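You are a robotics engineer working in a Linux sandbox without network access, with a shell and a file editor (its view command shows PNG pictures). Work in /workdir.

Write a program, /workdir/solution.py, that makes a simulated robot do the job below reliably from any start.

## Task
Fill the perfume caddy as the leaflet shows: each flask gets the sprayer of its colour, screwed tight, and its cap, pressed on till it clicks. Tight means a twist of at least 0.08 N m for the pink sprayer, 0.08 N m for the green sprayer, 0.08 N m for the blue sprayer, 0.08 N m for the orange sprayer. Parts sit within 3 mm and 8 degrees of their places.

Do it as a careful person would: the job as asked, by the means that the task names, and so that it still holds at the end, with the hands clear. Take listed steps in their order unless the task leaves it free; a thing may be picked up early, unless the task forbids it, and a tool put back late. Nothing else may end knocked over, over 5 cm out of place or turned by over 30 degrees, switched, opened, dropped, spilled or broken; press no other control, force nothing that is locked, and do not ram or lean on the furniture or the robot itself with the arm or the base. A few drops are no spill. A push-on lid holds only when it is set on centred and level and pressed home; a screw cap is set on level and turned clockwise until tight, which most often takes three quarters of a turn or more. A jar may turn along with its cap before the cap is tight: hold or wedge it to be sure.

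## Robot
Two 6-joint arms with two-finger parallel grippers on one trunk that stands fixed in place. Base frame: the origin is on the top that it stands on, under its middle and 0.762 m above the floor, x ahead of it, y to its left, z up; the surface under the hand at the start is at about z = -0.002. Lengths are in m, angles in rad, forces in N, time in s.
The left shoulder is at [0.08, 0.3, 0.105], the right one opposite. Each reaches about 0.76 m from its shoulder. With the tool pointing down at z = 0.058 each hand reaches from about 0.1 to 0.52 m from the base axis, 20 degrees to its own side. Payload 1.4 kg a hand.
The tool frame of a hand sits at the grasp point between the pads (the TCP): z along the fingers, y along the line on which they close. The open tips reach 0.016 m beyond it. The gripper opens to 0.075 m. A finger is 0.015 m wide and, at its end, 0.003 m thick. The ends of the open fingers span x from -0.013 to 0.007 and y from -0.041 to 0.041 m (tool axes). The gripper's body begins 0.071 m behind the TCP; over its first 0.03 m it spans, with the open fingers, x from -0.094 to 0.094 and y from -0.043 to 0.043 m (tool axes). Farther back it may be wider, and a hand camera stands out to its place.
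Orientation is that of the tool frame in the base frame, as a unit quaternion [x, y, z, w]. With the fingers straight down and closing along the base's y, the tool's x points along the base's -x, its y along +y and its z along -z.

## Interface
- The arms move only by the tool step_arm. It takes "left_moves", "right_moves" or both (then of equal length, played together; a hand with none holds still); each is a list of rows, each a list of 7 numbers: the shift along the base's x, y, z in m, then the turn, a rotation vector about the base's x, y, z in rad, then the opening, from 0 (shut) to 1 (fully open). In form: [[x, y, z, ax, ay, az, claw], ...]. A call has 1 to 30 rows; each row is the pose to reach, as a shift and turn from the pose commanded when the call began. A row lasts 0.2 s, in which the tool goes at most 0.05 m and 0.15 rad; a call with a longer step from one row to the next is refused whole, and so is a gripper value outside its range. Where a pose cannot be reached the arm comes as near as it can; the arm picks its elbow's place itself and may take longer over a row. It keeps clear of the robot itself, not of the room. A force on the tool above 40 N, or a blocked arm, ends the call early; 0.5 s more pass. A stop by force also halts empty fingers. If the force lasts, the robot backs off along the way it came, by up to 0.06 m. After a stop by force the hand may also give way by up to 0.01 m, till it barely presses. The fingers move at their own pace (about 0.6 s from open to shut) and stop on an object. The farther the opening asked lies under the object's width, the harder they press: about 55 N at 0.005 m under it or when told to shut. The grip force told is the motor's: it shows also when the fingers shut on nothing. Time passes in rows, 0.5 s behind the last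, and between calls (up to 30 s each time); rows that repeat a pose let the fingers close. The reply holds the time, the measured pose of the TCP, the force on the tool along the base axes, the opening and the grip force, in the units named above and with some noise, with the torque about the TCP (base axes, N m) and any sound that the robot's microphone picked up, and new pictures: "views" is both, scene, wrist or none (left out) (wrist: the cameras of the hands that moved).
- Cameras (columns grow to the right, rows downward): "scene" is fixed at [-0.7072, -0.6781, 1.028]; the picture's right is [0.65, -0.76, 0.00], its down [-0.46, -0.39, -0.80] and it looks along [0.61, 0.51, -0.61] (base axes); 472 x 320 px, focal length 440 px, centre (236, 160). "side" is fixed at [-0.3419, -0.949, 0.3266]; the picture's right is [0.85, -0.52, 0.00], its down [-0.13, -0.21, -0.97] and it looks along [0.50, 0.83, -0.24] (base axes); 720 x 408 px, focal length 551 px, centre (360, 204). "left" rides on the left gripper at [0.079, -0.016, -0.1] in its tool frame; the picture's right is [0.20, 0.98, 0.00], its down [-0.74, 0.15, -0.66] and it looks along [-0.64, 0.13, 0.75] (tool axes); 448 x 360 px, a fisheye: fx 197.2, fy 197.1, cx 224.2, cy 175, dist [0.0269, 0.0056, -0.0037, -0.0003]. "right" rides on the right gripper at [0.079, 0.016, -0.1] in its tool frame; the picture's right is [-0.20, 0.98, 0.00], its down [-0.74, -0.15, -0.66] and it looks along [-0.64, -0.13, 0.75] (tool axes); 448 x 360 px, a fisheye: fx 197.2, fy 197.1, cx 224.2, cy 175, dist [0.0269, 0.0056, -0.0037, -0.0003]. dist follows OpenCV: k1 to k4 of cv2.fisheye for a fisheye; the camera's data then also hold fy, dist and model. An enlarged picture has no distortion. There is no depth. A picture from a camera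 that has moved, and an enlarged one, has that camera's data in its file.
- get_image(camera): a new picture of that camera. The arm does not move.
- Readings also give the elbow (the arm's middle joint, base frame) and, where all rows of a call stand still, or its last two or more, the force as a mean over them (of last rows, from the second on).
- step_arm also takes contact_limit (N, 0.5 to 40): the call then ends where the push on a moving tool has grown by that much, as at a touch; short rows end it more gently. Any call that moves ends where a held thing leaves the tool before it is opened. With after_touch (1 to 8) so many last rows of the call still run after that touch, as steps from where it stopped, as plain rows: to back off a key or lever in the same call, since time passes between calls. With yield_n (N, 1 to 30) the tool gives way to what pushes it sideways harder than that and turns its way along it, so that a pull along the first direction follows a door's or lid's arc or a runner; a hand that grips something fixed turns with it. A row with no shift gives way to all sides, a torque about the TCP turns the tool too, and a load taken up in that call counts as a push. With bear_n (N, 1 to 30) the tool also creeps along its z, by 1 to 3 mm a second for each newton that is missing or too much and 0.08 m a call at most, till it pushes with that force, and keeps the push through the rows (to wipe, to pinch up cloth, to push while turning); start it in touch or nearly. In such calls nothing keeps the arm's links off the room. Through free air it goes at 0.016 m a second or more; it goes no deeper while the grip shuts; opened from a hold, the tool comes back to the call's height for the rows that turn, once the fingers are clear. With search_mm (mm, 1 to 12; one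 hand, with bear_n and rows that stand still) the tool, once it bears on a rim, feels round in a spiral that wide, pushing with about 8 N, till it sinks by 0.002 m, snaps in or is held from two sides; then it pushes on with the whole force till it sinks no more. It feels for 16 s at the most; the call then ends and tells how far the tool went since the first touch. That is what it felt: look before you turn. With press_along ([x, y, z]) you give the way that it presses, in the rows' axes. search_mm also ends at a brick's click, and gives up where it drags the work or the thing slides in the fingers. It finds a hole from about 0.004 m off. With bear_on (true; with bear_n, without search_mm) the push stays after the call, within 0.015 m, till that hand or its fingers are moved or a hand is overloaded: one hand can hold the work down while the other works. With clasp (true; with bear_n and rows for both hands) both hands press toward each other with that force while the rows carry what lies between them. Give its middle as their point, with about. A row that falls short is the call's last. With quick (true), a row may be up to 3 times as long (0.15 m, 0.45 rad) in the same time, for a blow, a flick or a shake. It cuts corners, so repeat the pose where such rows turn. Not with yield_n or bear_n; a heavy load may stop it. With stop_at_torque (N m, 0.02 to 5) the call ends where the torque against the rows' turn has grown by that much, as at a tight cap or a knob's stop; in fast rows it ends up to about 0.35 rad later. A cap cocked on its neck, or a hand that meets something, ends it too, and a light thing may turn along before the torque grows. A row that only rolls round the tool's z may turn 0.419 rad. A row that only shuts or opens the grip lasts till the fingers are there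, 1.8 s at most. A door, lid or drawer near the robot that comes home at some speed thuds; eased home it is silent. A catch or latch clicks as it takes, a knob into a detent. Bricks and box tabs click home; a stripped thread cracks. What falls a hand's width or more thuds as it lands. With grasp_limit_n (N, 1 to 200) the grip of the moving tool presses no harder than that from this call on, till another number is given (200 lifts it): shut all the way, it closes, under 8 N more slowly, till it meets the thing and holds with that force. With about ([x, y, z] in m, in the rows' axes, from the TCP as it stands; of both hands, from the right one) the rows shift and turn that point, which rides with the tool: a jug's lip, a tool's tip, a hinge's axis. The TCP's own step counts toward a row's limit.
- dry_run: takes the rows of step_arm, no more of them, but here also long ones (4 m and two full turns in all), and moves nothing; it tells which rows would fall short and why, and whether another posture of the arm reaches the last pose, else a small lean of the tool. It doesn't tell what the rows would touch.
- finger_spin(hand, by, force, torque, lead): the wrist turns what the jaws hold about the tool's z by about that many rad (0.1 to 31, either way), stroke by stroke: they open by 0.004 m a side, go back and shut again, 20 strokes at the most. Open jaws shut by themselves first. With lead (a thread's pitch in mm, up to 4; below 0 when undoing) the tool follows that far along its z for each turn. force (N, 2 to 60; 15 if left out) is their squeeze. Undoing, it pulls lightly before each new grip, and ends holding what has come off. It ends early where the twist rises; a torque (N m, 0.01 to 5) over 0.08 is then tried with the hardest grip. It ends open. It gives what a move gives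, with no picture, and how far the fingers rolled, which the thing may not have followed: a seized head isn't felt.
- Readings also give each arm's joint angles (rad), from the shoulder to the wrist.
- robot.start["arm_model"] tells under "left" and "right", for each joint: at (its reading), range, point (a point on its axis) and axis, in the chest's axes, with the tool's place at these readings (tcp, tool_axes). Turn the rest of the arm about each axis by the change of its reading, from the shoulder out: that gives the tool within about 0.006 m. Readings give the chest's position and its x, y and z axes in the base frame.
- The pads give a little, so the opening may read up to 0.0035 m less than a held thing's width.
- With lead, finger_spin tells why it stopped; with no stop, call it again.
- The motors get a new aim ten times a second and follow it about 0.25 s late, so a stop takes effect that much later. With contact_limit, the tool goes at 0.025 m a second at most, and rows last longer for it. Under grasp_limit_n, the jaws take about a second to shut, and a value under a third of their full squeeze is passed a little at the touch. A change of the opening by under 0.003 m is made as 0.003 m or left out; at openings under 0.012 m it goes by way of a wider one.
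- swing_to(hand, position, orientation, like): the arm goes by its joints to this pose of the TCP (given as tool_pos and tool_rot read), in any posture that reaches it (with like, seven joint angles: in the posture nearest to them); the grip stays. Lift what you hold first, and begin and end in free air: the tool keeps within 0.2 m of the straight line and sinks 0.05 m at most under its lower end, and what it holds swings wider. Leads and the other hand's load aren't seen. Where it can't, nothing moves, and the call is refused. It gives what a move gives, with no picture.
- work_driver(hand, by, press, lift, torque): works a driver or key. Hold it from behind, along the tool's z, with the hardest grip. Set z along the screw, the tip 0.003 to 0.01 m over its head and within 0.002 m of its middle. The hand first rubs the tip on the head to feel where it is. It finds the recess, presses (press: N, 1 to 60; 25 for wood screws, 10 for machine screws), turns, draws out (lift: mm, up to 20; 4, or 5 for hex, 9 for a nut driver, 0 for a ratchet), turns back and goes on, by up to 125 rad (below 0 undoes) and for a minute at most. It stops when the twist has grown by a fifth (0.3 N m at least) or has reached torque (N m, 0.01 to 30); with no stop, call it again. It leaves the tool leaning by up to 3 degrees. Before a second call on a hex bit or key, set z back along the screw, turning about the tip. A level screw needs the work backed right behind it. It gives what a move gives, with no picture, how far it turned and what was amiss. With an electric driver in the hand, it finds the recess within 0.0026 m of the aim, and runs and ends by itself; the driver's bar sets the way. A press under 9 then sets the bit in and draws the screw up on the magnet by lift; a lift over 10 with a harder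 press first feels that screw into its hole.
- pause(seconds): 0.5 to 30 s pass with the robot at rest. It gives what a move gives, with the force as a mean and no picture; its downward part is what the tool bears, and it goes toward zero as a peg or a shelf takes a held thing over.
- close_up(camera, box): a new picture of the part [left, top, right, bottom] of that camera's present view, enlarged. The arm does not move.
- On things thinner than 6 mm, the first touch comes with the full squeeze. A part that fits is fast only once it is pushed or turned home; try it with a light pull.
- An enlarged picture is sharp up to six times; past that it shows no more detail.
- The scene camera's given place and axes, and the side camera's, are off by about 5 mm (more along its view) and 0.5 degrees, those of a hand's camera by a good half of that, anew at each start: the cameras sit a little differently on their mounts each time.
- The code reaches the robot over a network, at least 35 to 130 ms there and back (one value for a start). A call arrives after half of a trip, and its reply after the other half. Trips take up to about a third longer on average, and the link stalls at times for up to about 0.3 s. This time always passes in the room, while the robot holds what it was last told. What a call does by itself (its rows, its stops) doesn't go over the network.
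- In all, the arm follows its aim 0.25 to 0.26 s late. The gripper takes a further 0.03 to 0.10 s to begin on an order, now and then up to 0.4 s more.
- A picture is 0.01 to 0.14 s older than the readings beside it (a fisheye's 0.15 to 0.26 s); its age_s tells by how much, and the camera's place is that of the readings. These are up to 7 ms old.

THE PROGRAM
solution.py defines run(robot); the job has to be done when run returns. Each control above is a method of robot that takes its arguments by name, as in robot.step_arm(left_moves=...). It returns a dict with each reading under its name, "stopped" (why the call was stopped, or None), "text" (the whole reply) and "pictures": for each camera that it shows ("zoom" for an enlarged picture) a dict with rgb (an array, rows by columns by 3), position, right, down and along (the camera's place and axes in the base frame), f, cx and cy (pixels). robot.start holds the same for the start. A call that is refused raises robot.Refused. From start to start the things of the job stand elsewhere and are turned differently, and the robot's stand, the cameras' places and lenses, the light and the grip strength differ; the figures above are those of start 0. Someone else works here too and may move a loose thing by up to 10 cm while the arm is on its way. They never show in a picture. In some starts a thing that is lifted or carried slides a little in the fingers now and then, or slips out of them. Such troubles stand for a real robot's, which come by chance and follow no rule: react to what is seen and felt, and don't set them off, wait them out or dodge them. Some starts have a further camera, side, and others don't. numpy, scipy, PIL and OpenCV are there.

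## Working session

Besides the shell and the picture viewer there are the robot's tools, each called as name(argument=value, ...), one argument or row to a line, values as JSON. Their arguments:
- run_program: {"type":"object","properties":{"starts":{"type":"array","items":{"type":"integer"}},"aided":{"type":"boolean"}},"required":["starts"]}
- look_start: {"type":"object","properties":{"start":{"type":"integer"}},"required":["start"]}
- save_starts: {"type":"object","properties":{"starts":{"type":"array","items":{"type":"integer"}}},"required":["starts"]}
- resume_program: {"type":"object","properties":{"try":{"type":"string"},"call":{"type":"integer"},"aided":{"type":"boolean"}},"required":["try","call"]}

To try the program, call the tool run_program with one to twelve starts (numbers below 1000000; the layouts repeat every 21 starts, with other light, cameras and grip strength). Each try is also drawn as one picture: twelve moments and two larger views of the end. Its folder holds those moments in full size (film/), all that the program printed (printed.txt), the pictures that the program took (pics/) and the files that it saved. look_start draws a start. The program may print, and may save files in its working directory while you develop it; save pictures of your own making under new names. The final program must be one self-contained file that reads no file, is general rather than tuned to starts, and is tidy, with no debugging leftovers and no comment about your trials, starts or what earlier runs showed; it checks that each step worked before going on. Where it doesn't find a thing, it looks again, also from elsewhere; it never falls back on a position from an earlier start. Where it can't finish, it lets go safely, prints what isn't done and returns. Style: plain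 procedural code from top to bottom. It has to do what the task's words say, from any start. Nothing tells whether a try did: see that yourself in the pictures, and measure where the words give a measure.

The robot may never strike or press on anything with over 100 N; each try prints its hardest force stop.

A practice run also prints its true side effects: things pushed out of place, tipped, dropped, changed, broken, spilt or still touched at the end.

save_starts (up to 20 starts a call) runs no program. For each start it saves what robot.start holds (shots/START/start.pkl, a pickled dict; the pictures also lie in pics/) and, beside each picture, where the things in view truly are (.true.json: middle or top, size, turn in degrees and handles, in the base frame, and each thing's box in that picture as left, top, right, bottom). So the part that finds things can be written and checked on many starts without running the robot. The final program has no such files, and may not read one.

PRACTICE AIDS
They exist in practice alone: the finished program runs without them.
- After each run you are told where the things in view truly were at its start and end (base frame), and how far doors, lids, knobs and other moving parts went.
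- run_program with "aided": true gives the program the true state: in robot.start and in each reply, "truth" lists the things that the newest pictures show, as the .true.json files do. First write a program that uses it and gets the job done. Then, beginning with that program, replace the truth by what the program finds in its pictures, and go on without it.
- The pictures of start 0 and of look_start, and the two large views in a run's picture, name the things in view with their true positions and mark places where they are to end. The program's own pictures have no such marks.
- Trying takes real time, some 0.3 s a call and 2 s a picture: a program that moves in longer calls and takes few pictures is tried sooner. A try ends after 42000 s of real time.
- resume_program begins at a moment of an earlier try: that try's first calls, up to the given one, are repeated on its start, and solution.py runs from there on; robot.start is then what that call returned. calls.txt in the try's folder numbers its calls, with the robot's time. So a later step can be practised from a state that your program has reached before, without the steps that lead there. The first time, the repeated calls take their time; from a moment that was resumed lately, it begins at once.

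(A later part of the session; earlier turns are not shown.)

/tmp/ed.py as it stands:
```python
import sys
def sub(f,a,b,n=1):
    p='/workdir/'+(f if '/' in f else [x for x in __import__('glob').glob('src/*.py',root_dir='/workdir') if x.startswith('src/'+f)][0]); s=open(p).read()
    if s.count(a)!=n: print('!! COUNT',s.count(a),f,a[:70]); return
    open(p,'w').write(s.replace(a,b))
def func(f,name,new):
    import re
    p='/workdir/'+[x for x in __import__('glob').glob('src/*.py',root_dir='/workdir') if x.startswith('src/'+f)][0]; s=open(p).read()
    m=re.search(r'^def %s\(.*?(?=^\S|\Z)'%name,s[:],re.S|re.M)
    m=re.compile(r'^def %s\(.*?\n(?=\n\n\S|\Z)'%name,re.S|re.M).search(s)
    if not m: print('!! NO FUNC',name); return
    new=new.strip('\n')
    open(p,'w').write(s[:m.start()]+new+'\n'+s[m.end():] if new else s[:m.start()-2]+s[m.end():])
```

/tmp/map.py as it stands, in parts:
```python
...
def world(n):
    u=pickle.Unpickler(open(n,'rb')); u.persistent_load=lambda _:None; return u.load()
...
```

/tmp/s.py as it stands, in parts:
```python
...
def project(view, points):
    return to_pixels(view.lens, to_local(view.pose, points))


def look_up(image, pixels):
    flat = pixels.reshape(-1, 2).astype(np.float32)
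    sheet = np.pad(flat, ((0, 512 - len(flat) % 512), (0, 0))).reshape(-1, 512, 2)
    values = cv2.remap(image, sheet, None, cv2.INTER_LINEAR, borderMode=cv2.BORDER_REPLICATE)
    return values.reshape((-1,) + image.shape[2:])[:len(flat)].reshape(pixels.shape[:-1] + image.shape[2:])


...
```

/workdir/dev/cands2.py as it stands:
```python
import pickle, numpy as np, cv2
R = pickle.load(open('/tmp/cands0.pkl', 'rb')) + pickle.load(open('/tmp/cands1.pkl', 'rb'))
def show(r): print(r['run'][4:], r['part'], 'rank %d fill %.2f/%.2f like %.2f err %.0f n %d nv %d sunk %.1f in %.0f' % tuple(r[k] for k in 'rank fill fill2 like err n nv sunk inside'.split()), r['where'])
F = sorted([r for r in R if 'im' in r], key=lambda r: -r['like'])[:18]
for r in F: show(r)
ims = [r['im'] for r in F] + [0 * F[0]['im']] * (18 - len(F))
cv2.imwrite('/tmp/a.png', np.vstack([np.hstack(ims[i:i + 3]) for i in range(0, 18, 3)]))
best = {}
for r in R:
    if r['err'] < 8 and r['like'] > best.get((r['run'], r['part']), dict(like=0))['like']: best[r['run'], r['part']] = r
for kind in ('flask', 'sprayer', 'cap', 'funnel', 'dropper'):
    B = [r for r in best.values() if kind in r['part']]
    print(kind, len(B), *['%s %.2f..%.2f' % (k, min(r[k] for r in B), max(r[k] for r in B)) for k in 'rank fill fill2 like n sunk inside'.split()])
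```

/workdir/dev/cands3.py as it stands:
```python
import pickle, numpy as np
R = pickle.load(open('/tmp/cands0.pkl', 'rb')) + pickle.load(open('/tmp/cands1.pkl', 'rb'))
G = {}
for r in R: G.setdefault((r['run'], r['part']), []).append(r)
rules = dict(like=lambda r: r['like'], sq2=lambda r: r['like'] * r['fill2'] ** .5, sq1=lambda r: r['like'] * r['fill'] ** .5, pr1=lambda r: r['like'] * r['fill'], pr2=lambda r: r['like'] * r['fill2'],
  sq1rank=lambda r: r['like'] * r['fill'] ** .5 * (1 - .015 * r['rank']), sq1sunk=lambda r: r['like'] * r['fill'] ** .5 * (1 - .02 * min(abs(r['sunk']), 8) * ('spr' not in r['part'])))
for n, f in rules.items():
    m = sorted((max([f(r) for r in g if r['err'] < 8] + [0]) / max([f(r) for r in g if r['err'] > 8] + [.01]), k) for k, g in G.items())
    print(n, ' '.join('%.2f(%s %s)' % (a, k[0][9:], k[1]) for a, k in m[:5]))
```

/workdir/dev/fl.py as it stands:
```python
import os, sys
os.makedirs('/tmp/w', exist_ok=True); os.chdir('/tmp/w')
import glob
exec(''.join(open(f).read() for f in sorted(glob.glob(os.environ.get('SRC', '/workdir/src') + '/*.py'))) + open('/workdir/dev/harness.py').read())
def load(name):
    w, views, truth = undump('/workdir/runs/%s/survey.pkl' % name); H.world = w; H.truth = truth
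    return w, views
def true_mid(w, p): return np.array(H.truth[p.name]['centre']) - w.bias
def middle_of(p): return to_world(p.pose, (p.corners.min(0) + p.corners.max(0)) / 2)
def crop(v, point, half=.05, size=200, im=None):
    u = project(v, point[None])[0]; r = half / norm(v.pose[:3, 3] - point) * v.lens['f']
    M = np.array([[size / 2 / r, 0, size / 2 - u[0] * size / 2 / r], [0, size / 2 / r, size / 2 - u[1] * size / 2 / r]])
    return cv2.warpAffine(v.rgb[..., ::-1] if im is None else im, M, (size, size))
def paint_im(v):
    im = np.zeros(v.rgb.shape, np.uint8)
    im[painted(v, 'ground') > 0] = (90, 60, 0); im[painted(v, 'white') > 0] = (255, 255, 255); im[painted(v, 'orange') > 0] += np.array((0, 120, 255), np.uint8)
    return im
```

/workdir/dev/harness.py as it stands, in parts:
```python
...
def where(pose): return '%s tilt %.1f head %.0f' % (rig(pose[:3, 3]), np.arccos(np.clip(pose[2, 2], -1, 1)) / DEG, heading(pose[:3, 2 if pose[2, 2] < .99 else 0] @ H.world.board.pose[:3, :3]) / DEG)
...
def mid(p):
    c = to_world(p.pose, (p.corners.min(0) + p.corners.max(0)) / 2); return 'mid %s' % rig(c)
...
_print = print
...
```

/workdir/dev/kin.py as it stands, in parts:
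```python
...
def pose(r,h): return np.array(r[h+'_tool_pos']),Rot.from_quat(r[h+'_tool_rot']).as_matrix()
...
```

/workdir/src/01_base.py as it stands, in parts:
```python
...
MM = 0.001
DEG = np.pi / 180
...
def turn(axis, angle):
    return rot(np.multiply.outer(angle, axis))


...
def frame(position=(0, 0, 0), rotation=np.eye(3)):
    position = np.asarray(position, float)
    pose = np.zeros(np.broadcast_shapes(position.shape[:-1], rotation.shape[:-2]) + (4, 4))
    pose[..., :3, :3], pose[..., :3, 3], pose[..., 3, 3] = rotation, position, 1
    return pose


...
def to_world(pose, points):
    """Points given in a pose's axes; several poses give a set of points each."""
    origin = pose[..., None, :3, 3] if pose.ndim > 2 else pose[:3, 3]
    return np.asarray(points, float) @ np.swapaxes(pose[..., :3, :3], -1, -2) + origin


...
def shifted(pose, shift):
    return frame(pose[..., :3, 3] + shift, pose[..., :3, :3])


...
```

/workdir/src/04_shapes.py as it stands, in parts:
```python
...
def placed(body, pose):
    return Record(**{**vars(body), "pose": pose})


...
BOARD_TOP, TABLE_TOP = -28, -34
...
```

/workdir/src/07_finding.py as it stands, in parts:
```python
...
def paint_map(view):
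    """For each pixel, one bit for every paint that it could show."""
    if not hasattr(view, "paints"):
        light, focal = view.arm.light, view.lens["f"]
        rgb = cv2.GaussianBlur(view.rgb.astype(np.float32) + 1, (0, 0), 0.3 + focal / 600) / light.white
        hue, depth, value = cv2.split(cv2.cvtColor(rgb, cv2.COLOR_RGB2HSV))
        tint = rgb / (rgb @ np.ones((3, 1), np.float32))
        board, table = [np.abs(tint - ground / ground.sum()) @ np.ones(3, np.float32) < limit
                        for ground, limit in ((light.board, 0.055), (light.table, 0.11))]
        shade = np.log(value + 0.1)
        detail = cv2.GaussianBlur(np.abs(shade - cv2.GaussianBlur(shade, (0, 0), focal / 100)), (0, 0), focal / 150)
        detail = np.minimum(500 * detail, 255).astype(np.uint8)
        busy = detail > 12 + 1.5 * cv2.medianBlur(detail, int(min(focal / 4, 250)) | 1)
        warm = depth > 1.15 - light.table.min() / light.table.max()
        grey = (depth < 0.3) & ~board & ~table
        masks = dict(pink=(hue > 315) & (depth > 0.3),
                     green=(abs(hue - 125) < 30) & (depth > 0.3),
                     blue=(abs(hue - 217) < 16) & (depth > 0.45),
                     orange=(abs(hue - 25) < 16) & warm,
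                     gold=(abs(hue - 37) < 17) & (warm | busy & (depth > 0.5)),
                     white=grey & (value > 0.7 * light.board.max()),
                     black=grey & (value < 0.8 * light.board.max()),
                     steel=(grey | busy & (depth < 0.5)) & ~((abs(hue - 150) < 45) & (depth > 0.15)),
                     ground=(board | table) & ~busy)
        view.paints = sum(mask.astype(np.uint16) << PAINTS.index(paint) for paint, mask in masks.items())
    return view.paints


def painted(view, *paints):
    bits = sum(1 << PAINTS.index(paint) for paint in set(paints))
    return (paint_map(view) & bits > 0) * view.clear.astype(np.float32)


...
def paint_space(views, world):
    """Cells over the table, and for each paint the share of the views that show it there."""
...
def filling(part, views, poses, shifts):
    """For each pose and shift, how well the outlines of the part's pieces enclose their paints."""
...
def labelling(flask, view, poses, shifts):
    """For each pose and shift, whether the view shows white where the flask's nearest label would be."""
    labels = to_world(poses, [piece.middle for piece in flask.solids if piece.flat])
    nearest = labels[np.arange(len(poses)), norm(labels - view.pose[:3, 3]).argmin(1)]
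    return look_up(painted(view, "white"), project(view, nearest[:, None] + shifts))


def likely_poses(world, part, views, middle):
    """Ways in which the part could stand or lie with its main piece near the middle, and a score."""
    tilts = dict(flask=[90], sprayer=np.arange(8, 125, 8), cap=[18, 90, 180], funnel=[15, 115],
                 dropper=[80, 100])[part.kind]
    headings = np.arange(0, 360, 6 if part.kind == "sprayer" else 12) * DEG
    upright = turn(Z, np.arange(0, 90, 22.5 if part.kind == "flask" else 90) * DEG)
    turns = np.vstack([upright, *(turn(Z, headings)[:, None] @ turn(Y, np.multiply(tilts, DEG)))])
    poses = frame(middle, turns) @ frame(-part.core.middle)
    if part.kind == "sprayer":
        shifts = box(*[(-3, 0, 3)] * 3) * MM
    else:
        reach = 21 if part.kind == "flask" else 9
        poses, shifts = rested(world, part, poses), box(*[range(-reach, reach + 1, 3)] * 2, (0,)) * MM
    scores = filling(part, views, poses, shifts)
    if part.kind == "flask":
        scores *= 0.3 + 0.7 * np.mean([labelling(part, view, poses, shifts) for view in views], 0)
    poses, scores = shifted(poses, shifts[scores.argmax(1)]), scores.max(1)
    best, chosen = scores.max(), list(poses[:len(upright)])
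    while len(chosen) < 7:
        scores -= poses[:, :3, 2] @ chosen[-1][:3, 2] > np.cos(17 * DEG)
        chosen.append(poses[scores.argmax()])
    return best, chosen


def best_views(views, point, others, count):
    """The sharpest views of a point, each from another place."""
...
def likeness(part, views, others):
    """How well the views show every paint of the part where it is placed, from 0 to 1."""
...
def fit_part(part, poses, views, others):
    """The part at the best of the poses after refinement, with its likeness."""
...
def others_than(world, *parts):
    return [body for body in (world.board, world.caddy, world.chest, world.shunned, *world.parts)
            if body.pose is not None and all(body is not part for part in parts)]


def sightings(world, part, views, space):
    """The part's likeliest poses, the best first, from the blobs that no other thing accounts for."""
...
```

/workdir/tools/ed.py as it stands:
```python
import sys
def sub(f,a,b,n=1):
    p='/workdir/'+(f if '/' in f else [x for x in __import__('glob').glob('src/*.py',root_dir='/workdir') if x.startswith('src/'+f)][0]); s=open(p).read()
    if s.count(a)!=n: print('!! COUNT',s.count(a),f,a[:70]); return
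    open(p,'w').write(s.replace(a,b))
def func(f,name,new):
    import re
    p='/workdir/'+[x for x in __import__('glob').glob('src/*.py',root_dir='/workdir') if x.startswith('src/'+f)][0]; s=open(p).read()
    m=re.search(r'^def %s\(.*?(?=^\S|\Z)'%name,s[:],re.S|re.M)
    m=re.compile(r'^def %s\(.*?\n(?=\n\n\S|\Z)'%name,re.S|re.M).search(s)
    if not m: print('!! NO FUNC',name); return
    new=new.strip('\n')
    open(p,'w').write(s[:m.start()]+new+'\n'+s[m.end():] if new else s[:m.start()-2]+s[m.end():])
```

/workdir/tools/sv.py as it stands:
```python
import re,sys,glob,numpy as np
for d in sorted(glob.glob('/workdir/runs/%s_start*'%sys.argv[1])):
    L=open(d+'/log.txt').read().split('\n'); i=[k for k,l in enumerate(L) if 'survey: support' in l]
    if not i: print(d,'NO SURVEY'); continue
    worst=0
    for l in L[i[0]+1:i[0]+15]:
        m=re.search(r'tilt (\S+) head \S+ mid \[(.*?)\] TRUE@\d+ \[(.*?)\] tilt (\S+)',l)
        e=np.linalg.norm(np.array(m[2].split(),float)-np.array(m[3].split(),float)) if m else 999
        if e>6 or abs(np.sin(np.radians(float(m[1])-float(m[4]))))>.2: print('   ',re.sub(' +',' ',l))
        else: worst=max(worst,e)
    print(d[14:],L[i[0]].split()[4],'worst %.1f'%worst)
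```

run_program(
  starts=[210,211,213,214,218,220,221,222],
  aided=true,
)

```text
start 210: the program ran to its end; ended at 117 s after 134 calls; force stops 0; side effects: none; picture: runs/051_start210/film.png
truly, at the start (base frame, m): pink scent flask middle [0.311, 0.293, 0.035], turned 40.0 degrees; green scent flask middle [0.28, 0.167, 0.035], turned -23.0 degrees; blue scent flask middle [0.432, -0.437, 0.035], turned -158.0 degrees; orange scent flask middle [0.262, -0.395, 0.035], turned -132.0 degrees; little funnel middle [0.457, -0.231, 0.016], turned 124.0 degrees; dropper middle [0.278, -0.338, 0.027], turned -47.0 degrees; pink sprayer middle [0.262, 0.29, 0.011], turned -156.0 degrees; pink flask cap middle [0.406, 0.298, 0.014], turned 74.0 degrees; green sprayer middle [0.239, 0.214, 0.011], turned -109.0 degrees; green flask cap middle [0.431, 0.239, 0.014], turned -92.0 degrees; blue sprayer middle [0.395, -0.09, 0.011], turned 123.0 degrees; blue flask cap middle [0.318, -0.383, 0.014], turned -69.0 degrees; orange sprayer middle [0.373, -0.046, 0.011], turned -178.0 degrees; orange flask cap middle [0.254, -0.454, 0.014], turned -147.0 degrees; lipstick stand middle [0.55, -0.256, 0.01], turned 91.0 degrees; perfume caddy middle [0.299, -0.155, 0.018], turned -89.0 degrees
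truly, at the end (base frame, m): pink scent flask middle [0.311, 0.293, 0.035], turned 40.0 degrees; green scent flask middle [0.28, 0.167, 0.035], turned -23.0 degrees; blue scent flask middle [0.432, -0.437, 0.035], turned -158.0 degrees; orange scent flask middle [0.262, -0.395, 0.035], turned -132.0 degrees; little funnel middle [0.457, -0.231, 0.016], turned 124.0 degrees; dropper middle [0.278, -0.338, 0.027], turned -47.0 degrees; pink sprayer middle [0.262, 0.29, 0.011], turned -156.0 degrees; pink flask cap middle [0.406, 0.298, 0.014], turned 74.0 degrees; green sprayer middle [0.239, 0.214, 0.011], turned -109.0 degrees; blue sprayer middle [0.395, -0.09, 0.011], turned 123.0 degrees; blue flask cap middle [0.318, -0.383, 0.014], turned -69.0 degrees; orange sprayer middle [0.373, -0.046, 0.011], turned -178.0 degrees; orange flask cap middle [0.254, -0.454, 0.014], turned -147.0 degrees; face wash tube cap middle [0.255, -0.518, 0.026], turned 89.0 degrees; checked cloth middle [0.301, 0.477, -0.002], its own corners [[0.201, 0.362, -0.002], [0.407, 0.369, -0.002], [0.396, 0.583, 0.0], [0.188, 0.572, -0.003]], 98% lying open; face wash tube middle [0.337, -0.519, 0.011], turned 89.0 degrees
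setbacks 0 unfinished ['pink flask', 'green flask', 'blue flask', 'orange flask', 'pink sprayer', 'green sprayer', 'blue sprayer', 'orange sprayer', 'pink cap', 'green cap', 'blue cap', 'orange cap', 'funnel', 'dropper'] MB 272 cpu 53

start 211: the program ran to its end; ended at 113 s after 134 calls; force stops 0; side effects: none; picture: runs/051_start211/film.png
truly, at the start (base frame, m): pink scent flask middle [0.249, 0.294, 0.031], turned 22.0 degrees; green scent flask middle [0.269, 0.123, 0.031], turned 149.0 degrees; blue scent flask middle [0.264, -0.464, 0.031], turned -96.0 degrees; orange scent flask middle [0.206, -0.429, 0.031], turned 162.0 degrees; little funnel middle [0.364, -0.361, 0.015], turned -98.0 degrees; dropper middle [0.422, -0.113, 0.023], turned 75.0 degrees; pink sprayer middle [0.408, 0.086, 0.007], turned -92.0 degrees; pink flask cap middle [0.461, 0.278, 0.011], turned 174.0 degrees; green sprayer middle [0.37, 0.277, 0.007], turned 3.0 degrees; green flask cap middle [0.351, 0.181, 0.011], turned 167.0 degrees; blue sprayer middle [0.404, -0.275, 0.001], turned 87.0 degrees; blue flask cap middle [0.287, -0.405, 0.011], turned -110.0 degrees; orange sprayer middle [0.419, -0.164, 0.007], turned -51.0 degrees; orange flask cap middle [0.352, -0.453, 0.011], turned 29.0 degrees; perfume caddy middle [0.27, -0.181, 0.014], turned -96.0 degrees; nail polish cap middle [0.54, 0.275, 0.036], turned -90.0 degrees
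truly, at the end (base frame, m): pink scent flask middle [0.249, 0.294, 0.031], turned 22.0 degrees; green scent flask middle [0.269, 0.123, 0.031], turned 149.0 degrees; blue scent flask middle [0.264, -0.464, 0.031], turned -96.0 degrees; orange scent flask middle [0.206, -0.429, 0.031], turned 162.0 degrees; little funnel middle [0.364, -0.361, 0.015], turned -98.0 degrees; dropper middle [0.422, -0.113, 0.023], turned 75.0 degrees; pink sprayer middle [0.408, 0.086, 0.007], turned -92.0 degrees; pink flask cap middle [0.461, 0.278, 0.011], turned 174.0 degrees; green sprayer middle [0.37, 0.277, 0.007], turned 3.0 degrees; green flask cap middle [0.351, 0.181, 0.011], turned 167.0 degrees; blue sprayer middle [0.404, -0.275, 0.001], turned 87.0 degrees; blue flask cap middle [0.287, -0.405, 0.011], turned -110.0 degrees; orange sprayer middle [0.419, -0.164, 0.007], turned -51.0 degrees; orange flask cap middle [0.352, -0.453, 0.011], turned 29.0 degrees; face wash tube cap middle [0.178, -0.534, 0.023], turned 82.0 degrees; face wash tube middle [0.259, -0.546, 0.007], turned 82.0 degrees
setbacks 0 unfinished ['pink flask', 'green flask', 'blue flask', 'orange flask', 'pink sprayer', 'green sprayer', 'blue sprayer', 'orange sprayer', 'pink cap', 'green cap', 'blue cap', 'orange cap', 'funnel', 'dropper'] MB 269 cpu 52

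start 213: the program ran to its end; ended at 107 s after 134 calls; force stops 0; side effects: none; picture: runs/051_start213/film.png
truly, at the start (base frame, m): pink scent flask middle [0.236, 0.145, 0.033], turned -102.0 degrees; green scent flask middle [0.291, 0.178, 0.033], turned -157.0 degrees; blue scent flask middle [0.321, -0.405, 0.033], turned -46.0 degrees; orange scent flask middle [0.376, -0.359, 0.033], turned 171.0 degrees; little funnel middle [0.451, -0.335, 0.017], turned -115.0 degrees; dropper middle [0.438, -0.2, 0.026], turned 51.0 degrees; pink sprayer middle [0.374, 0.162, 0.01], turned 150.0 degrees; pink flask cap middle [0.259, 0.249, 0.013], turned -48.0 degrees; green sprayer middle [0.344, 0.207, 0.01], turned 160.0 degrees; green flask cap middle [0.367, 0.276, 0.013], turned 89.0 degrees; blue sprayer middle [0.39, -0.091, 0.01], turned -92.0 degrees; blue flask cap middle [0.246, -0.369, 0.013], turned 87.0 degrees; orange sprayer middle [0.434, -0.14, 0.01], turned 120.0 degrees; orange flask cap middle [0.451, -0.395, 0.013], turned 174.0 degrees; nail polish cap middle [0.508, 0.25, 0.038], turned -92.0 degrees; nail polish cap middle [0.516, 0.33, 0.038], turned -83.0 degrees
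truly, at the end (base frame, m): pink scent flask middle [0.236, 0.145, 0.033], turned -102.0 degrees; green scent flask middle [0.291, 0.178, 0.033], turned -157.0 degrees; blue scent flask middle [0.321, -0.405, 0.033], turned -46.0 degrees; orange scent flask middle [0.376, -0.359, 0.033], turned 171.0 degrees; little funnel middle [0.451, -0.335, 0.017], turned -115.0 degrees; dropper middle [0.438, -0.2, 0.026], turned 51.0 degrees; pink sprayer middle [0.374, 0.162, 0.01], turned 150.0 degrees; pink flask cap middle [0.259, 0.249, 0.013], turned -48.0 degrees; green sprayer middle [0.344, 0.207, 0.01], turned 160.0 degrees; green flask cap middle [0.367, 0.276, 0.013], turned 89.0 degrees; blue sprayer middle [0.39, -0.091, 0.01], turned -92.0 degrees; blue flask cap middle [0.246, -0.369, 0.013], turned 87.0 degrees; orange sprayer middle [0.434, -0.14, 0.01], turned 120.0 degrees; orange flask cap middle [0.451, -0.395, 0.013], turned 174.0 degrees; face wash tube cap middle [0.261, -0.519, 0.025], turned 89.0 degrees; checked cloth middle [0.313, 0.475, -0.003], its own corners [[0.212, 0.361, -0.003], [0.418, 0.367, -0.003], [0.409, 0.581, -0.001], [0.201, 0.572, -0.004]], 98% lying open
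setbacks 0 unfinished ['pink flask', 'green flask', 'blue flask', 'orange flask', 'pink sprayer', 'green sprayer', 'blue sprayer', 'orange sprayer', 'pink cap', 'green cap', 'blue cap', 'orange cap', 'funnel', 'dropper'] MB 272 cpu 53

start 214: the program ran to its end; ended at 110 s after 134 calls; force stops 0; side effects: none; picture: runs/051_start214/film.png
truly, at the start (base frame, m): pink scent flask middle [0.379, 0.317, 0.036], turned 41.0 degrees; green scent flask middle [0.265, 0.126, 0.036], turned 154.0 degrees; blue scent flask middle [0.182, -0.379, 0.036], turned -7.0 degrees; orange scent flask middle [0.278, -0.42, 0.036], turned 116.0 degrees; little funnel middle [0.351, -0.177, 0.02], turned -3.0 degrees; dropper middle [0.311, -0.331, 0.029], turned -12.0 degrees; pink sprayer middle [0.411, 0.24, 0.016], turned 82.0 degrees; pink flask cap middle [0.291, 0.174, 0.016], turned 144.0 degrees; green sprayer middle [0.205, 0.186, 0.013], turned -132.0 degrees; green flask cap middle [0.205, 0.328, 0.016], turned 122.0 degrees; blue sprayer middle [0.347, -0.245, 0.013], turned 94.0 degrees; blue flask cap middle [0.339, -0.393, 0.016], turned 88.0 degrees; orange sprayer middle [0.409, -0.146, 0.013], turned -173.0 degrees; orange flask cap middle [0.414, -0.383, 0.013], turned 83.0 degrees; lipstick stand middle [0.51, -0.271, 0.011], turned 89.0 degrees; nail polish cap middle [0.481, 0.24, 0.041], turned -94.0 degrees
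truly, at the end (base frame, m): pink scent flask middle [0.379, 0.317, 0.036], turned 41.0 degrees; green scent flask middle [0.265, 0.126, 0.036], turned 154.0 degrees; blue scent flask middle [0.182, -0.379, 0.036], turned -7.0 degrees; orange scent flask middle [0.278, -0.42, 0.036], turned 116.0 degrees; little funnel middle [0.351, -0.177, 0.02], turned -3.0 degrees; dropper middle [0.311, -0.331, 0.029], turned -12.0 degrees; pink flask cap middle [0.291, 0.174, 0.016], turned 144.0 degrees; green sprayer middle [0.205, 0.186, 0.013], turned -132.0 degrees; green flask cap middle [0.205, 0.328, 0.016], turned 122.0 degrees; blue sprayer middle [0.347, -0.245, 0.013], turned 94.0 degrees; blue flask cap middle [0.339, -0.393, 0.016], turned 88.0 degrees; orange sprayer middle [0.409, -0.146, 0.013], turned -173.0 degrees; orange flask cap middle [0.414, -0.383, 0.013], turned 83.0 degrees; face wash tube cap middle [0.203, -0.518, 0.028], turned 87.0 degrees; face wash tube middle [0.284, -0.523, 0.013], turned 87.0 degrees; checked cloth middle [0.296, 0.473, 0.0], its own corners [[0.191, 0.363, 0.0], [0.397, 0.361, 0.0], [0.396, 0.575, 0.002], [0.187, 0.574, -0.001]], 98% lying open
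setbacks 0 unfinished ['pink flask', 'green flask', 'blue flask', 'orange flask', 'pink sprayer', 'green sprayer', 'blue sprayer', 'orange sprayer', 'pink cap', 'green cap', 'blue cap', 'orange cap', 'funnel', 'dropper'] MB 266 cpu 49

start 218: the program ran to its end; ended at 109 s after 134 calls; force stops 0; side effects: none; picture: runs/051_start218/film.png
truly, at the start (base frame, m): pink scent flask middle [0.216, 0.165, 0.031], turned 133.0 degrees; green scent flask middle [0.304, 0.316, 0.031], turned -15.0 degrees; blue scent flask middle [0.31, -0.377, 0.031], turned 171.0 degrees; orange scent flask middle [0.38, -0.355, 0.031], turned 66.0 degrees; little funnel middle [0.387, -0.166, 0.015], turned -45.0 degrees; dropper middle [0.407, -0.071, 0.024], turned 25.0 degrees; pink flask cap middle [0.323, 0.182, 0.011], turned -177.0 degrees; green sprayer middle [0.398, 0.301, 0.008], turned -122.0 degrees; green flask cap middle [0.391, 0.242, 0.011], turned 54.0 degrees; blue sprayer middle [0.363, -0.292, 0.008], turned -91.0 degrees; blue flask cap middle [0.249, -0.387, 0.011], turned 105.0 degrees; orange sprayer middle [0.389, -0.029, 0.008], turned 14.0 degrees; orange flask cap middle [0.2, -0.37, 0.011], turned -170.0 degrees; nail polish cap middle [0.462, 0.268, 0.036], turned -91.0 degrees; nail polish cap middle [0.47, 0.348, 0.036], turned -82.0 degrees; nail polish bottle middle [0.462, 0.268, 0.014], turned -91.0 degrees
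truly, at the end (base frame, m): pink scent flask middle [0.216, 0.165, 0.031], turned 133.0 degrees; green scent flask middle [0.304, 0.316, 0.031], turned -15.0 degrees; blue scent flask middle [0.31, -0.377, 0.031], turned 171.0 degrees; orange scent flask middle [0.38, -0.355, 0.031], turned 66.0 degrees; little funnel middle [0.387, -0.166, 0.015], turned -45.0 degrees; dropper middle [0.407, -0.071, 0.024], turned 25.0 degrees; pink sprayer middle [0.185, 0.229, 0.008], turned 161.0 degrees; pink flask cap middle [0.323, 0.182, 0.011], turned -177.0 degrees; green sprayer middle [0.398, 0.301, 0.008], turned -122.0 degrees; green flask cap middle [0.391, 0.242, 0.011], turned 54.0 degrees; blue sprayer middle [0.363, -0.292, 0.008], turned -91.0 degrees; blue flask cap middle [0.249, -0.387, 0.011], turned 105.0 degrees; orange sprayer middle [0.389, -0.029, 0.008], turned 14.0 degrees; orange flask cap middle [0.2, -0.37, 0.011], turned -170.0 degrees; face wash tube cap middle [0.224, -0.504, 0.023], turned 90.0 degrees; checked cloth middle [0.265, 0.491, -0.005], its own corners [[0.166, 0.376, -0.005], [0.372, 0.384, -0.005], [0.359, 0.598, -0.003], [0.151, 0.586, -0.006]], 98% lying open
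setbacks 0 unfinished ['pink flask', 'green flask', 'blue flask', 'orange flask', 'pink sprayer', 'green sprayer', 'blue sprayer', 'orange sprayer', 'pink cap', 'green cap', 'blue cap', 'orange cap', 'funnel', 'dropper'] MB 268 cpu 53

start 220: the program ran to its end; ended at 117 s after 134 calls; force stops 0; side effects: none; picture: runs/051_start220/film.png
truly, at the start (base frame, m): pink scent flask middle [0.223, 0.297, 0.035], turned -16.0 degrees; green scent flask middle [0.273, 0.156, 0.035], turned 76.0 degrees; blue scent flask middle [0.393, -0.431, 0.035], turned 9.0 degrees; orange scent flask middle [0.366, -0.363, 0.035], turned 60.0 degrees; little funnel middle [0.439, -0.198, 0.019], turned -41.0 degrees; dropper middle [0.419, -0.329, 0.028], turned -37.0 degrees; pink sprayer middle [0.36, 0.182, 0.012], turned 137.0 degrees; pink flask cap middle [0.356, 0.268, 0.015], turned -49.0 degrees; green sprayer middle [0.268, 0.196, 0.012], turned 95.0 degrees; green flask cap middle [0.419, 0.328, 0.015], turned -131.0 degrees; blue sprayer middle [0.461, -0.023, 0.006], turned 15.0 degrees; blue flask cap middle [0.299, -0.42, 0.015], turned -82.0 degrees; orange sprayer middle [0.391, -0.142, 0.012], turned 6.0 degrees; orange flask cap middle [0.479, -0.423, 0.015], turned -150.0 degrees; nail polish cap middle [0.493, 0.274, 0.04], turned -89.0 degrees; perfume caddy middle [0.316, -0.143, 0.019], turned -86.0 degrees
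truly, at the end (base frame, m): pink scent flask middle [0.223, 0.297, 0.035], turned -16.0 degrees; green scent flask middle [0.273, 0.156, 0.035], turned 76.0 degrees; blue scent flask middle [0.393, -0.431, 0.035], turned 9.0 degrees; orange scent flask middle [0.366, -0.363, 0.035], turned 60.0 degrees; little funnel middle [0.439, -0.198, 0.019], turned -41.0 degrees; dropper middle [0.419, -0.329, 0.028], turned -37.0 degrees; pink sprayer middle [0.36, 0.182, 0.012], turned 137.0 degrees; pink flask cap middle [0.356, 0.268, 0.015], turned -49.0 degrees; green sprayer middle [0.268, 0.196, 0.012], turned 95.0 degrees; green flask cap middle [0.419, 0.328, 0.015], turned -131.0 degrees; blue sprayer middle [0.461, -0.023, 0.006], turned 15.0 degrees; blue flask cap middle [0.299, -0.42, 0.015], turned -82.0 degrees; orange sprayer middle [0.391, -0.142, 0.012], turned 6.0 degrees; orange flask cap middle [0.479, -0.423, 0.015], turned -150.0 degrees; face wash tube cap middle [0.291, -0.508, 0.027], turned 92.0 degrees; checked cloth middle [0.285, 0.488, -0.001], its own corners [[0.191, 0.368, -0.001], [0.397, 0.386, -0.001], [0.374, 0.598, 0.001], [0.167, 0.577, -0.002]], 98% lying open
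setbacks 0 unfinished ['pink flask', 'green flask', 'blue flask', 'orange flask', 'pink sprayer', 'green sprayer', 'blue sprayer', 'orange sprayer', 'pink cap', 'green cap', 'blue cap', 'orange cap', 'funnel', 'dropper'] MB 271 cpu 53

start 221: the program ran to its end; ended at 117 s after 134 calls; force stops 0; side effects: none; picture: runs/051_start221/film.png
truly, at the start (base frame, m): pink scent flask middle [0.252, 0.288, 0.04], turned -58.0 degrees; green scent flask middle [0.257, 0.149, 0.04], turned 111.0 degrees; blue scent flask middle [0.228, -0.489, 0.04], turned 131.0 degrees; orange scent flask middle [0.17, -0.444, 0.04], turned 132.0 degrees; little funnel middle [0.393, -0.352, 0.024], turned 162.0 degrees; dropper middle [0.211, -0.375, 0.032], turned -137.0 degrees; pink sprayer middle [0.265, 0.233, 0.016], turned 72.0 degrees; pink flask cap middle [0.455, 0.152, 0.019], turned -122.0 degrees; green sprayer middle [0.465, 0.242, 0.01], turned 97.0 degrees; green flask cap middle [0.389, 0.18, 0.019], turned -100.0 degrees; blue sprayer middle [0.368, -0.22, 0.016], turned 31.0 degrees; blue flask cap middle [0.35, -0.422, 0.019], turned -97.0 degrees; orange sprayer middle [0.433, -0.249, 0.01], turned -2.0 degrees; orange flask cap middle [0.271, -0.412, 0.019], turned -84.0 degrees; perfume caddy middle [0.269, -0.204, 0.023], turned -97.0 degrees; nail polish cap middle [0.542, 0.25, 0.045], turned -91.0 degrees
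truly, at the end (base frame, m): pink scent flask middle [0.252, 0.288, 0.04], turned -58.0 degrees; green scent flask middle [0.257, 0.149, 0.04], turned 111.0 degrees; blue scent flask middle [0.228, -0.489, 0.04], turned 131.0 degrees; orange scent flask middle [0.17, -0.444, 0.04], turned 132.0 degrees; little funnel middle [0.393, -0.352, 0.024], turned 162.0 degrees; dropper middle [0.211, -0.375, 0.032], turned -137.0 degrees; pink sprayer middle [0.265, 0.233, 0.016], turned 72.0 degrees; pink flask cap middle [0.455, 0.152, 0.019], turned -122.0 degrees; green sprayer middle [0.465, 0.242, 0.01], turned 97.0 degrees; green flask cap middle [0.389, 0.18, 0.019], turned -100.0 degrees; blue sprayer middle [0.368, -0.22, 0.016], turned 31.0 degrees; blue flask cap middle [0.35, -0.422, 0.019], turned -97.0 degrees; orange sprayer middle [0.433, -0.249, 0.01], turned -2.0 degrees; orange flask cap middle [0.271, -0.412, 0.019], turned -84.0 degrees; face wash tube cap middle [0.174, -0.557, 0.032], turned 81.0 degrees; face wash tube middle [0.255, -0.569, 0.016], turned 81.0 degrees
setbacks 0 unfinished ['pink flask', 'green flask', 'blue flask', 'orange flask', 'pink sprayer', 'green sprayer', 'blue sprayer', 'orange sprayer', 'pink cap', 'green cap', 'blue cap', 'orange cap', 'funnel', 'dropper'] MB 268 cpu 54

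start 222: the program ran to its end; ended at 112 s after 134 calls; force stops 0; side effects: none; picture: runs/051_start222/film.png
truly, at the start (base frame, m): pink scent flask middle [0.253, 0.171, 0.04], turned -95.0 degrees; green scent flask middle [0.348, 0.102, 0.04], turned -68.0 degrees; blue scent flask middle [0.223, -0.375, 0.04], turned 14.0 degrees; orange scent flask middle [0.284, -0.438, 0.04], turned -113.0 degrees; little funnel middle [0.379, -0.241, 0.024], turned 19.0 degrees; dropper middle [0.404, -0.342, 0.032], turned -34.0 degrees; pink sprayer middle [0.433, 0.09, 0.023], turned 92.0 degrees; pink flask cap middle [0.264, 0.319, 0.02], turned -141.0 degrees; green sprayer middle [0.49, 0.326, 0.01], turned -164.0 degrees; green flask cap middle [0.317, 0.269, 0.02], turned -40.0 degrees; blue sprayer middle [0.334, -0.338, 0.016], turned -170.0 degrees; blue flask cap middle [0.423, -0.396, 0.012], turned -89.0 degrees; orange sprayer middle [0.205, -0.112, 0.016], turned 177.0 degrees; orange flask cap middle [0.189, -0.444, 0.02], turned 72.0 degrees; nail polish cap middle [0.533, 0.29, 0.045], turned -89.0 degrees; nail polish cap middle [0.516, 0.211, 0.045], turned -98.0 degrees
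truly, at the end (base frame, m): pink scent flask middle [0.253, 0.171, 0.04], turned -95.0 degrees; green scent flask middle [0.348, 0.102, 0.04], turned -68.0 degrees; blue scent flask middle [0.223, -0.375, 0.04], turned 14.0 degrees; orange scent flask middle [0.284, -0.438, 0.04], turned -113.0 degrees; little funnel middle [0.379, -0.241, 0.024], turned 19.0 degrees; dropper middle [0.404, -0.342, 0.032], turned -34.0 degrees; pink sprayer middle [0.433, 0.09, 0.023], turned 92.0 degrees; pink flask cap middle [0.264, 0.319, 0.02], turned -141.0 degrees; green sprayer middle [0.49, 0.326, 0.01], turned -164.0 degrees; green flask cap middle [0.317, 0.269, 0.02], turned -40.0 degrees; blue sprayer middle [0.334, -0.338, 0.016], turned -170.0 degrees; blue flask cap middle [0.423, -0.396, 0.012], turned -89.0 degrees; orange sprayer middle [0.205, -0.112, 0.016], turned 177.0 degrees; orange flask cap middle [0.189, -0.444, 0.02], turned 72.0 degrees; face wash tube cap middle [0.19, -0.527, 0.032], turned 83.0 degrees; face wash tube middle [0.27, -0.537, 0.016], turned 83.0 degrees
setbacks 0 unfinished ['pink flask', 'green flask', 'blue flask', 'orange flask', 'pink sprayer', 'green sprayer', 'blue sprayer', 'orange sprayer', 'pink cap', 'green cap', 'blue cap', 'orange cap', 'funnel', 'dropper'] MB 276 cpu 54
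```

```bash
cd /workdir && python3 tools/sv.py 051
```

```text
051_start210 0.71 worst 1.7
051_start211 0.70 worst 1.5
     134 106.6 blue flask [-62.5 46.7 -14.7] tilt 106.9 head -88 mid [-62.5 46.7 -14.7] TRUE@134 [248.2 9.1 5.5] tilt 0 yaw -46.0
     134 106.6 blue sprayer False TRUE@134 [-64.3 84.3 -17.5] tilt 90 yaw -92.0
051_start213 0.69 worst 1.7
051_start214 0.68 worst 5.1
051_start218 0.69 worst 4.5
051_start220 0.71 worst 1.5
051_start221 0.69 worst 1.5
     134 112.2 pink sprayer [-278.4 147.4 -18.7] tilt 13.8 head -67 mid [-279.9 150.9 -34.3] TRUE@134 [-274.1 137. -10.5] tilt 119 yaw 92.0
051_start222 0.62 worst 2.9
```

```bash
cd /workdir && export OMP_NUM_THREADS=1 OPENBLAS_NUM_THREADS=1; python3 dev/cands.py 0 2 & python3 dev/cands.py 1 2; wait; python3 dev/cands3.py; python3 dev/cands2.py | tail -5
cat > /tmp/a.py <<'E'
exec(open('/workdir/dev/fl.py').read())
R = pickle.load(open('/tmp/cands0.pkl', 'rb')) + pickle.load(open('/tmp/cands1.pkl', 'rb'))
def show(r): _print(r['run'][4:], r['part'], 'rank %d fill %.2f/%.2f like %.2f err %.0f n %d nv %d sunk %.1f in %.0f' % tuple(r[k] for k in 'rank fill fill2 like err n nv sunk inside'.split()), r['where'])
rows=[]
for s,i in ((213,2),(222,4)):
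    w, views = load('051_start%d'%s); p=w.parts[i]; c=true_mid(w,p)
    for r in R:
        if r['run'].endswith(str(s)) and r['part']==p.name: show(r)
    near=best_views(views,c,others_than(w,p),6)
    def pim(v):
        im=paint_im(v); im[painted(v,p.colour)>0]=(255,0,255); return im
    rows+= [np.hstack([crop(v,c) for v in near]), np.hstack([crop(v,c,im=pim(v)) for v in near])]
cv2.imwrite('/tmp/a.png',np.vstack(rows))
E
python3 /tmp/a.py
```

```text
MISSED 051_start222 pink sprayer
like 0.00(222 pink sprayer) 0.80(131 orange flask) 0.95(124 dropper) 1.12(213 dropper) 1.13(210 funnel)
sq2 0.00(222 pink sprayer) 0.93(131 orange flask) 1.22(220 funnel) 1.22(213 orange sprayer) 1.26(133 orange sprayer)
sq1 0.00(222 pink sprayer) 0.96(213 blue flask) 1.13(133 orange sprayer) 1.16(220 funnel) 1.28(213 orange sprayer)
pr1 0.00(222 pink sprayer) 0.72(213 blue flask) 1.05(133 orange sprayer) 1.16(131 blue flask) 1.16(220 funnel)
pr2 0.00(222 pink sprayer) 1.14(213 orange sprayer) 1.16(131 orange flask) 1.23(133 orange sprayer) 1.27(220 funnel)
sq1rank 0.00(222 pink sprayer) 0.95(213 blue flask) 1.22(133 orange sprayer) 1.22(220 funnel) 1.30(213 orange sprayer)
sq1sunk 0.00(222 pink sprayer) 1.13(133 orange sprayer) 1.14(213 blue flask) 1.17(220 funnel) 1.28(213 orange sprayer)
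flask 56 rank 0.00..5.00 fill 0.24..0.76 fill2 0.41..0.92 like 0.38..0.49 n 1246.00..1853.00 sunk -0.94..1.82 inside 10.50..38.39
sprayer 55 rank 0.00..3.00 fill 0.38..0.92 fill2 0.32..0.91 like 0.36..0.68 n 288.00..1002.00 sunk -4.32..1.49 inside -13.80..32.36
cap 56 rank 0.00..1.00 fill 0.44..1.09 fill2 0.38..1.09 like 0.35..0.59 n 233.00..660.00 sunk -1.48..3.67 inside 2.81..22.20
funnel 14 rank 0.00..1.00 fill 0.58..0.94 fill2 0.49..0.91 like 0.47..0.59 n 745.00..975.00 sunk -0.54..0.48 inside 5.87..8.32
dropper 14 rank 0.00..7.00 fill 0.50..0.84 fill2 0.41..0.88 like 0.36..0.54 n 606.00..838.00 sunk -0.86..-0.18 inside 7.41..9.89
start213 blue flask rank 0 fill 0.17/0.25 like 0.14 err 87 n 1328 nv 9 sunk 10.6 in 3 [216.5 -69.  -15.7] tilt 114.1 head -42
start213 blue flask rank 1 fill 0.35/0.63 like 0.40 err 1 n 1380 nv 9 sunk -0.1 in 12 [248.3   8.8   6.2] tilt 0.5 head 134
start213 blue flask rank 2 fill 0.60/0.52 like 0.34 err 314 n 518 nv 9 sunk 36.0 in -7 [-62.5  46.7 -14.7] tilt 106.9 head -88
start213 blue flask rank 3 fill 0.34/0.63 like 0.43 err 1 n 1246 nv 9 sunk -0.1 in 12 [248.3   8.9   6.3] tilt 0.4 head 133
start222 pink sprayer rank 0 fill 0.37/0.21 like 0.22 err 283 n 696 nv 9 sunk 43.7 in 1 [-488.6  -52.2  -19.9] tilt 18.3 head -174
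start222 pink sprayer rank 1 fill 0.44/0.37 like 0.16 err 152 n 989 nv 9 sunk 32.1 in 63 [-402.8  209.8  -13.4] tilt 14.5 head -62
start222 pink sprayer rank 2 fill 0.46/0.24 like 0.28 err 28 n 695 nv 9 sunk 37.6 in 6 [-278.4  147.4  -18.7] tilt 13.8 head -67
start222 pink sprayer rank 3 fill 0.36/0.29 like 0.20 err 636 n 899 nv 9 sunk 4.8 in 23 [340.7 -17.1 -21.8] tilt 123.5 head 84
start222 pink sprayer rank 4 fill 0.31/0.24 like 0.11 err 627 n 924 nv 9 sunk 3.6 in 22 [343.    5.6 -21.6] tilt 74.5 head -85
```

View /tmp/a.png

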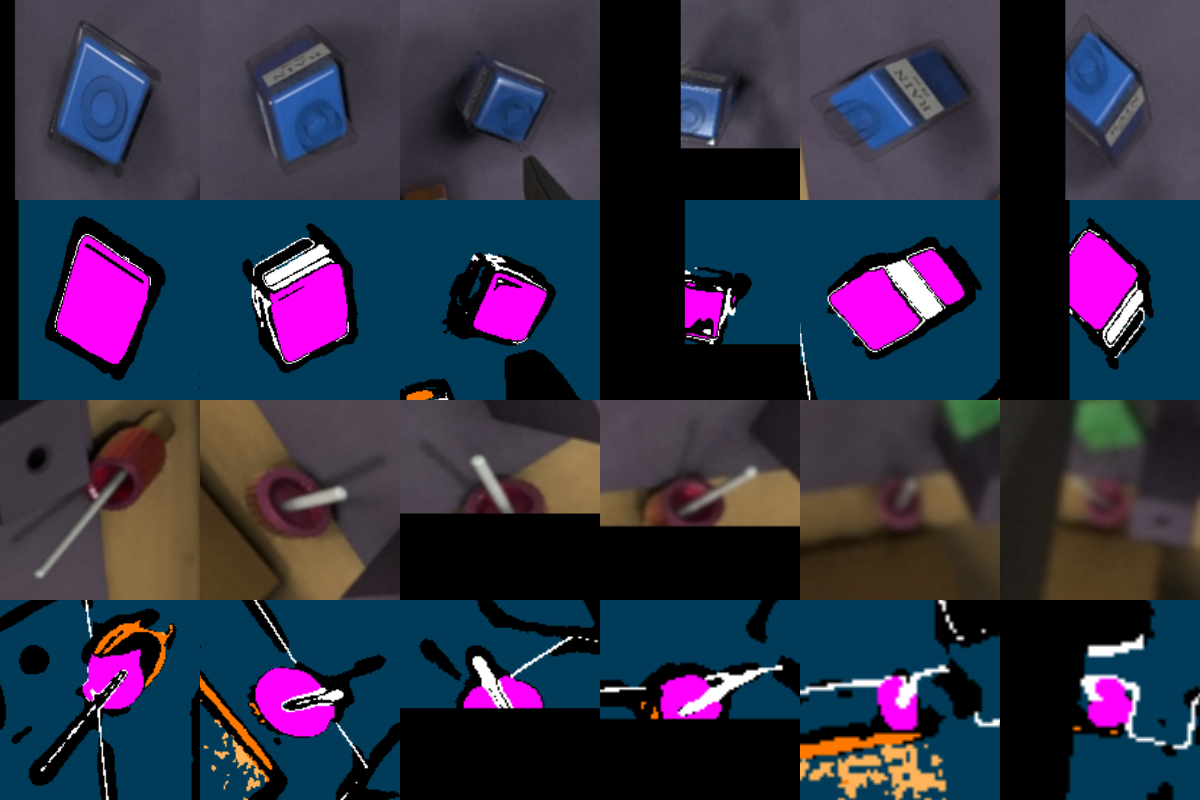

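```bash
cd /workdir && python3 - <<'E'
exec(open('/workdir/tools/ed.py').read())
sub('07','''    scores = filling(part, views, poses, shifts)
    if part.kind == "flask":
        scores *= 0.3 + 0.7 * np.mean([labelling(part, view, poses, shifts) for view in views], 0)
    poses, scores = shifted(poses, shifts[scores.argmax(1)]), scores.max(1)
    best, chosen = scores.max(), list(poses[:len(upright)])
    while len(chosen) < 7:
        scores -= poses[:, :3, 2] @ chosen[-1][:3, 2] > np.cos(17 * DEG)
        chosen.append(poses[scores.argmax()])
    return best, chosen
''','''    scores = filled = filling(part, views, poses, shifts)
    if part.kind == "flask":
        scores = filled * (0.3 + 0.7 * np.mean([labelling(part, view, poses, shifts) for view in views], 0))
    sunk = to_world(poses, part.corners)[..., 2].min(1) < world.board.pose[2, 3] + (TABLE_TOP - 12) * MM
    poses, scores = shifted(poses, shifts[scores.argmax(1)]), scores.max(1) - sunk
    chosen = [] if sunk[0] else list(poses[:len(upright)])
    while len(chosen) < 7:
        taken = poses[:, :3, 2] @ np.reshape(chosen, (-1, 4, 4))[:, :3, 2].T > np.cos(17 * DEG)
        chosen.append(poses[np.argmax(scores - taken.any(1))])
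    return filled.max(), chosen
''')
E
cat > /tmp/a.py <<'E'
exec(open('/workdir/dev/fl.py').read())
np.set_printoptions(precision=2)
w, views = load('051_start222'); p=w.parts[4]; c=true_mid(w,p); p.pose=None
others=others_than(w,p)
for P in sightings(w,p,views,paint_space(views[::3],w)):
    f=placed(p,P); near=best_views(views,P[:3,3],others,9); _print(where(P),mid(f),likeness(f,near,others))
P=frame(c,w.origin[:3,:3]@turn(Z,97*DEG)@turn(Y,119*DEG))@frame(16*MM*Z)
near=best_views(views,c,others,9); f=fit_part(p,[P],near,others); _print(where(f.pose),f.likeness)
for v in near[:4]:
    L=v.arm.light; out=[]
    for z in (-40,-25,-3,4,15):
        rgb=(look_up(v.rgb,project(v,to_world(f.pose,z*MM*Z)[None])).astype(np.float32)+1)/L.white
        out.append(cv2.cvtColor(rgb[None].astype(np.float32),cv2.COLOR_RGB2HSV)[0,0])
    _print(v.arm.name,L.board,*out)
E
python3 /tmp/a.py
```

```text
[-279.87  148.04  -17.79] tilt 122.3 head 125 mid [-272.03  137.02   -9.23] 0.27711580483068043
[-277.82  150.08  -18.05] tilt 119.5 head 104 0.37645460794121105
left [0.45 0.4  0.47] [244.63   0.02   0.85] [244.54   0.02   0.84] [279.38   0.01   0.48] [347.93   0.62   0.46] [1.14 0.69 0.4 ]
left [0.45 0.4  0.47] [8.11 0.02 1.03] [350.46   0.01   1.  ] [287.5    0.02   0.64] [336.31   0.08   0.45] [340.57   0.65   0.31]
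right [0.53 0.46 0.55] [163.01   0.     1.16] [168.24   0.     1.17] [281.48   0.01   0.74] [335.38   0.03   0.69] [346.86   0.35   0.46]
right [0.53 0.46 0.55] [28.39  0.08  1.02] [22.22  0.06  0.96] [343.29   0.07   0.57] [340.24   0.21   0.44] [345.83   0.52   0.54]
```

```bash
cd /workdir && python3 - <<'E'
exec(open('/workdir/tools/ed.py').read())
sub('07','pink=(hue > 315) & (depth > 0.3)','pink=((hue > 315) | (hue < 5)) & (depth > 0.3)')
sub('07','white=grey & (value > 0.7 * light.board.max()),','white=grey & (value > 0.7 * light.board.max()) | board & (value > 1.6 * light.board.max()),')
E
python3 /tmp/a.py | head -3; export OMP_NUM_THREADS=1 OPENBLAS_NUM_THREADS=1; python3 dev/cands.py 0 2 & python3 dev/cands.py 1 2; wait; python3 dev/cands3.py; python3 dev/cands2.py | grep -v "funnel rank\|dropper rank\|orange cap rank" | cut -c1-170
```

```text
[-277.96  149.92  -17.91] tilt 119.7 head 104 mid [-274.52  136.45  -10.  ] 0.37815101902813664
[ 385.63 -194.26   51.73] tilt 99.2 head 47 mid [ 374.89 -205.85   54.28] 0.29806035467763653
[ 408.91 -192.2    49.02] tilt 92.5 head 39 mid [ 396.46 -202.22   49.71] 0.28708292290285764
like 0.80(131 orange flask) 0.95(124 dropper) 1.12(213 dropper) 1.13(210 funnel) 1.13(218 dropper)
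sq2 0.93(131 orange flask) 1.22(220 funnel) 1.30(131 funnel) 1.33(222 pink sprayer) 1.36(145 funnel)
sq1 0.88(131 orange flask) 1.14(133 orange sprayer) 1.16(220 funnel) 1.20(213 blue flask) 1.33(222 pink sprayer)
pr1 1.04(131 orange flask) 1.06(133 orange sprayer) 1.13(213 blue flask) 1.16(220 funnel) 1.32(220 orange flask)
pr2 1.16(131 orange flask) 1.27(220 funnel) 1.29(145 funnel) 1.31(131 funnel) 1.34(222 pink sprayer)
sq1rank 0.94(131 orange flask) 1.19(213 blue flask) 1.22(220 funnel) 1.26(133 orange sprayer) 1.32(220 orange flask)
sq1sunk 1.05(131 orange flask) 1.14(133 orange sprayer) 1.17(220 funnel) 1.33(222 pink sprayer) 1.43(213 blue flask)
start131 orange flask rank 6 fill 0.40/0.38 like 0.60 err 520 n 56 nv 9 sunk 8.4 in -11 [-240.2  197.4   -7.4] tilt 4.4 head 90
flask 56 rank 0.00..5.00 fill 0.39..0.76 fill2 0.41..0.92 like 0.38..0.51 n 1246.00..1853.00 sunk -0.94..1.82 inside 10.49..38.39
sprayer 56 rank 0.00..3.00 fill 0.38..0.92 fill2 0.35..0.91 like 0.38..0.68 n 292.00..1002.00 sunk -4.32..1.49 inside -13.80..32.36
cap 56 rank 0.00..1.00 fill 0.44..1.09 fill2 0.38..1.09 like 0.35..0.59 n 233.00..660.00 sunk -1.43..3.67 inside 2.81..22.20
funnel 14 rank 0.00..1.00 fill 0.58..0.94 fill2 0.49..0.91 like 0.47..0.59 n 745.00..975.00 sunk -0.54..0.48 inside 5.87..8.32
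dropper 14 rank 0.00..7.00 fill 0.50..0.84 fill2 0.41..0.88 like 0.36..0.54 n 606.00..838.00 sunk -0.86..-0.18 inside 7.23..9.89
```

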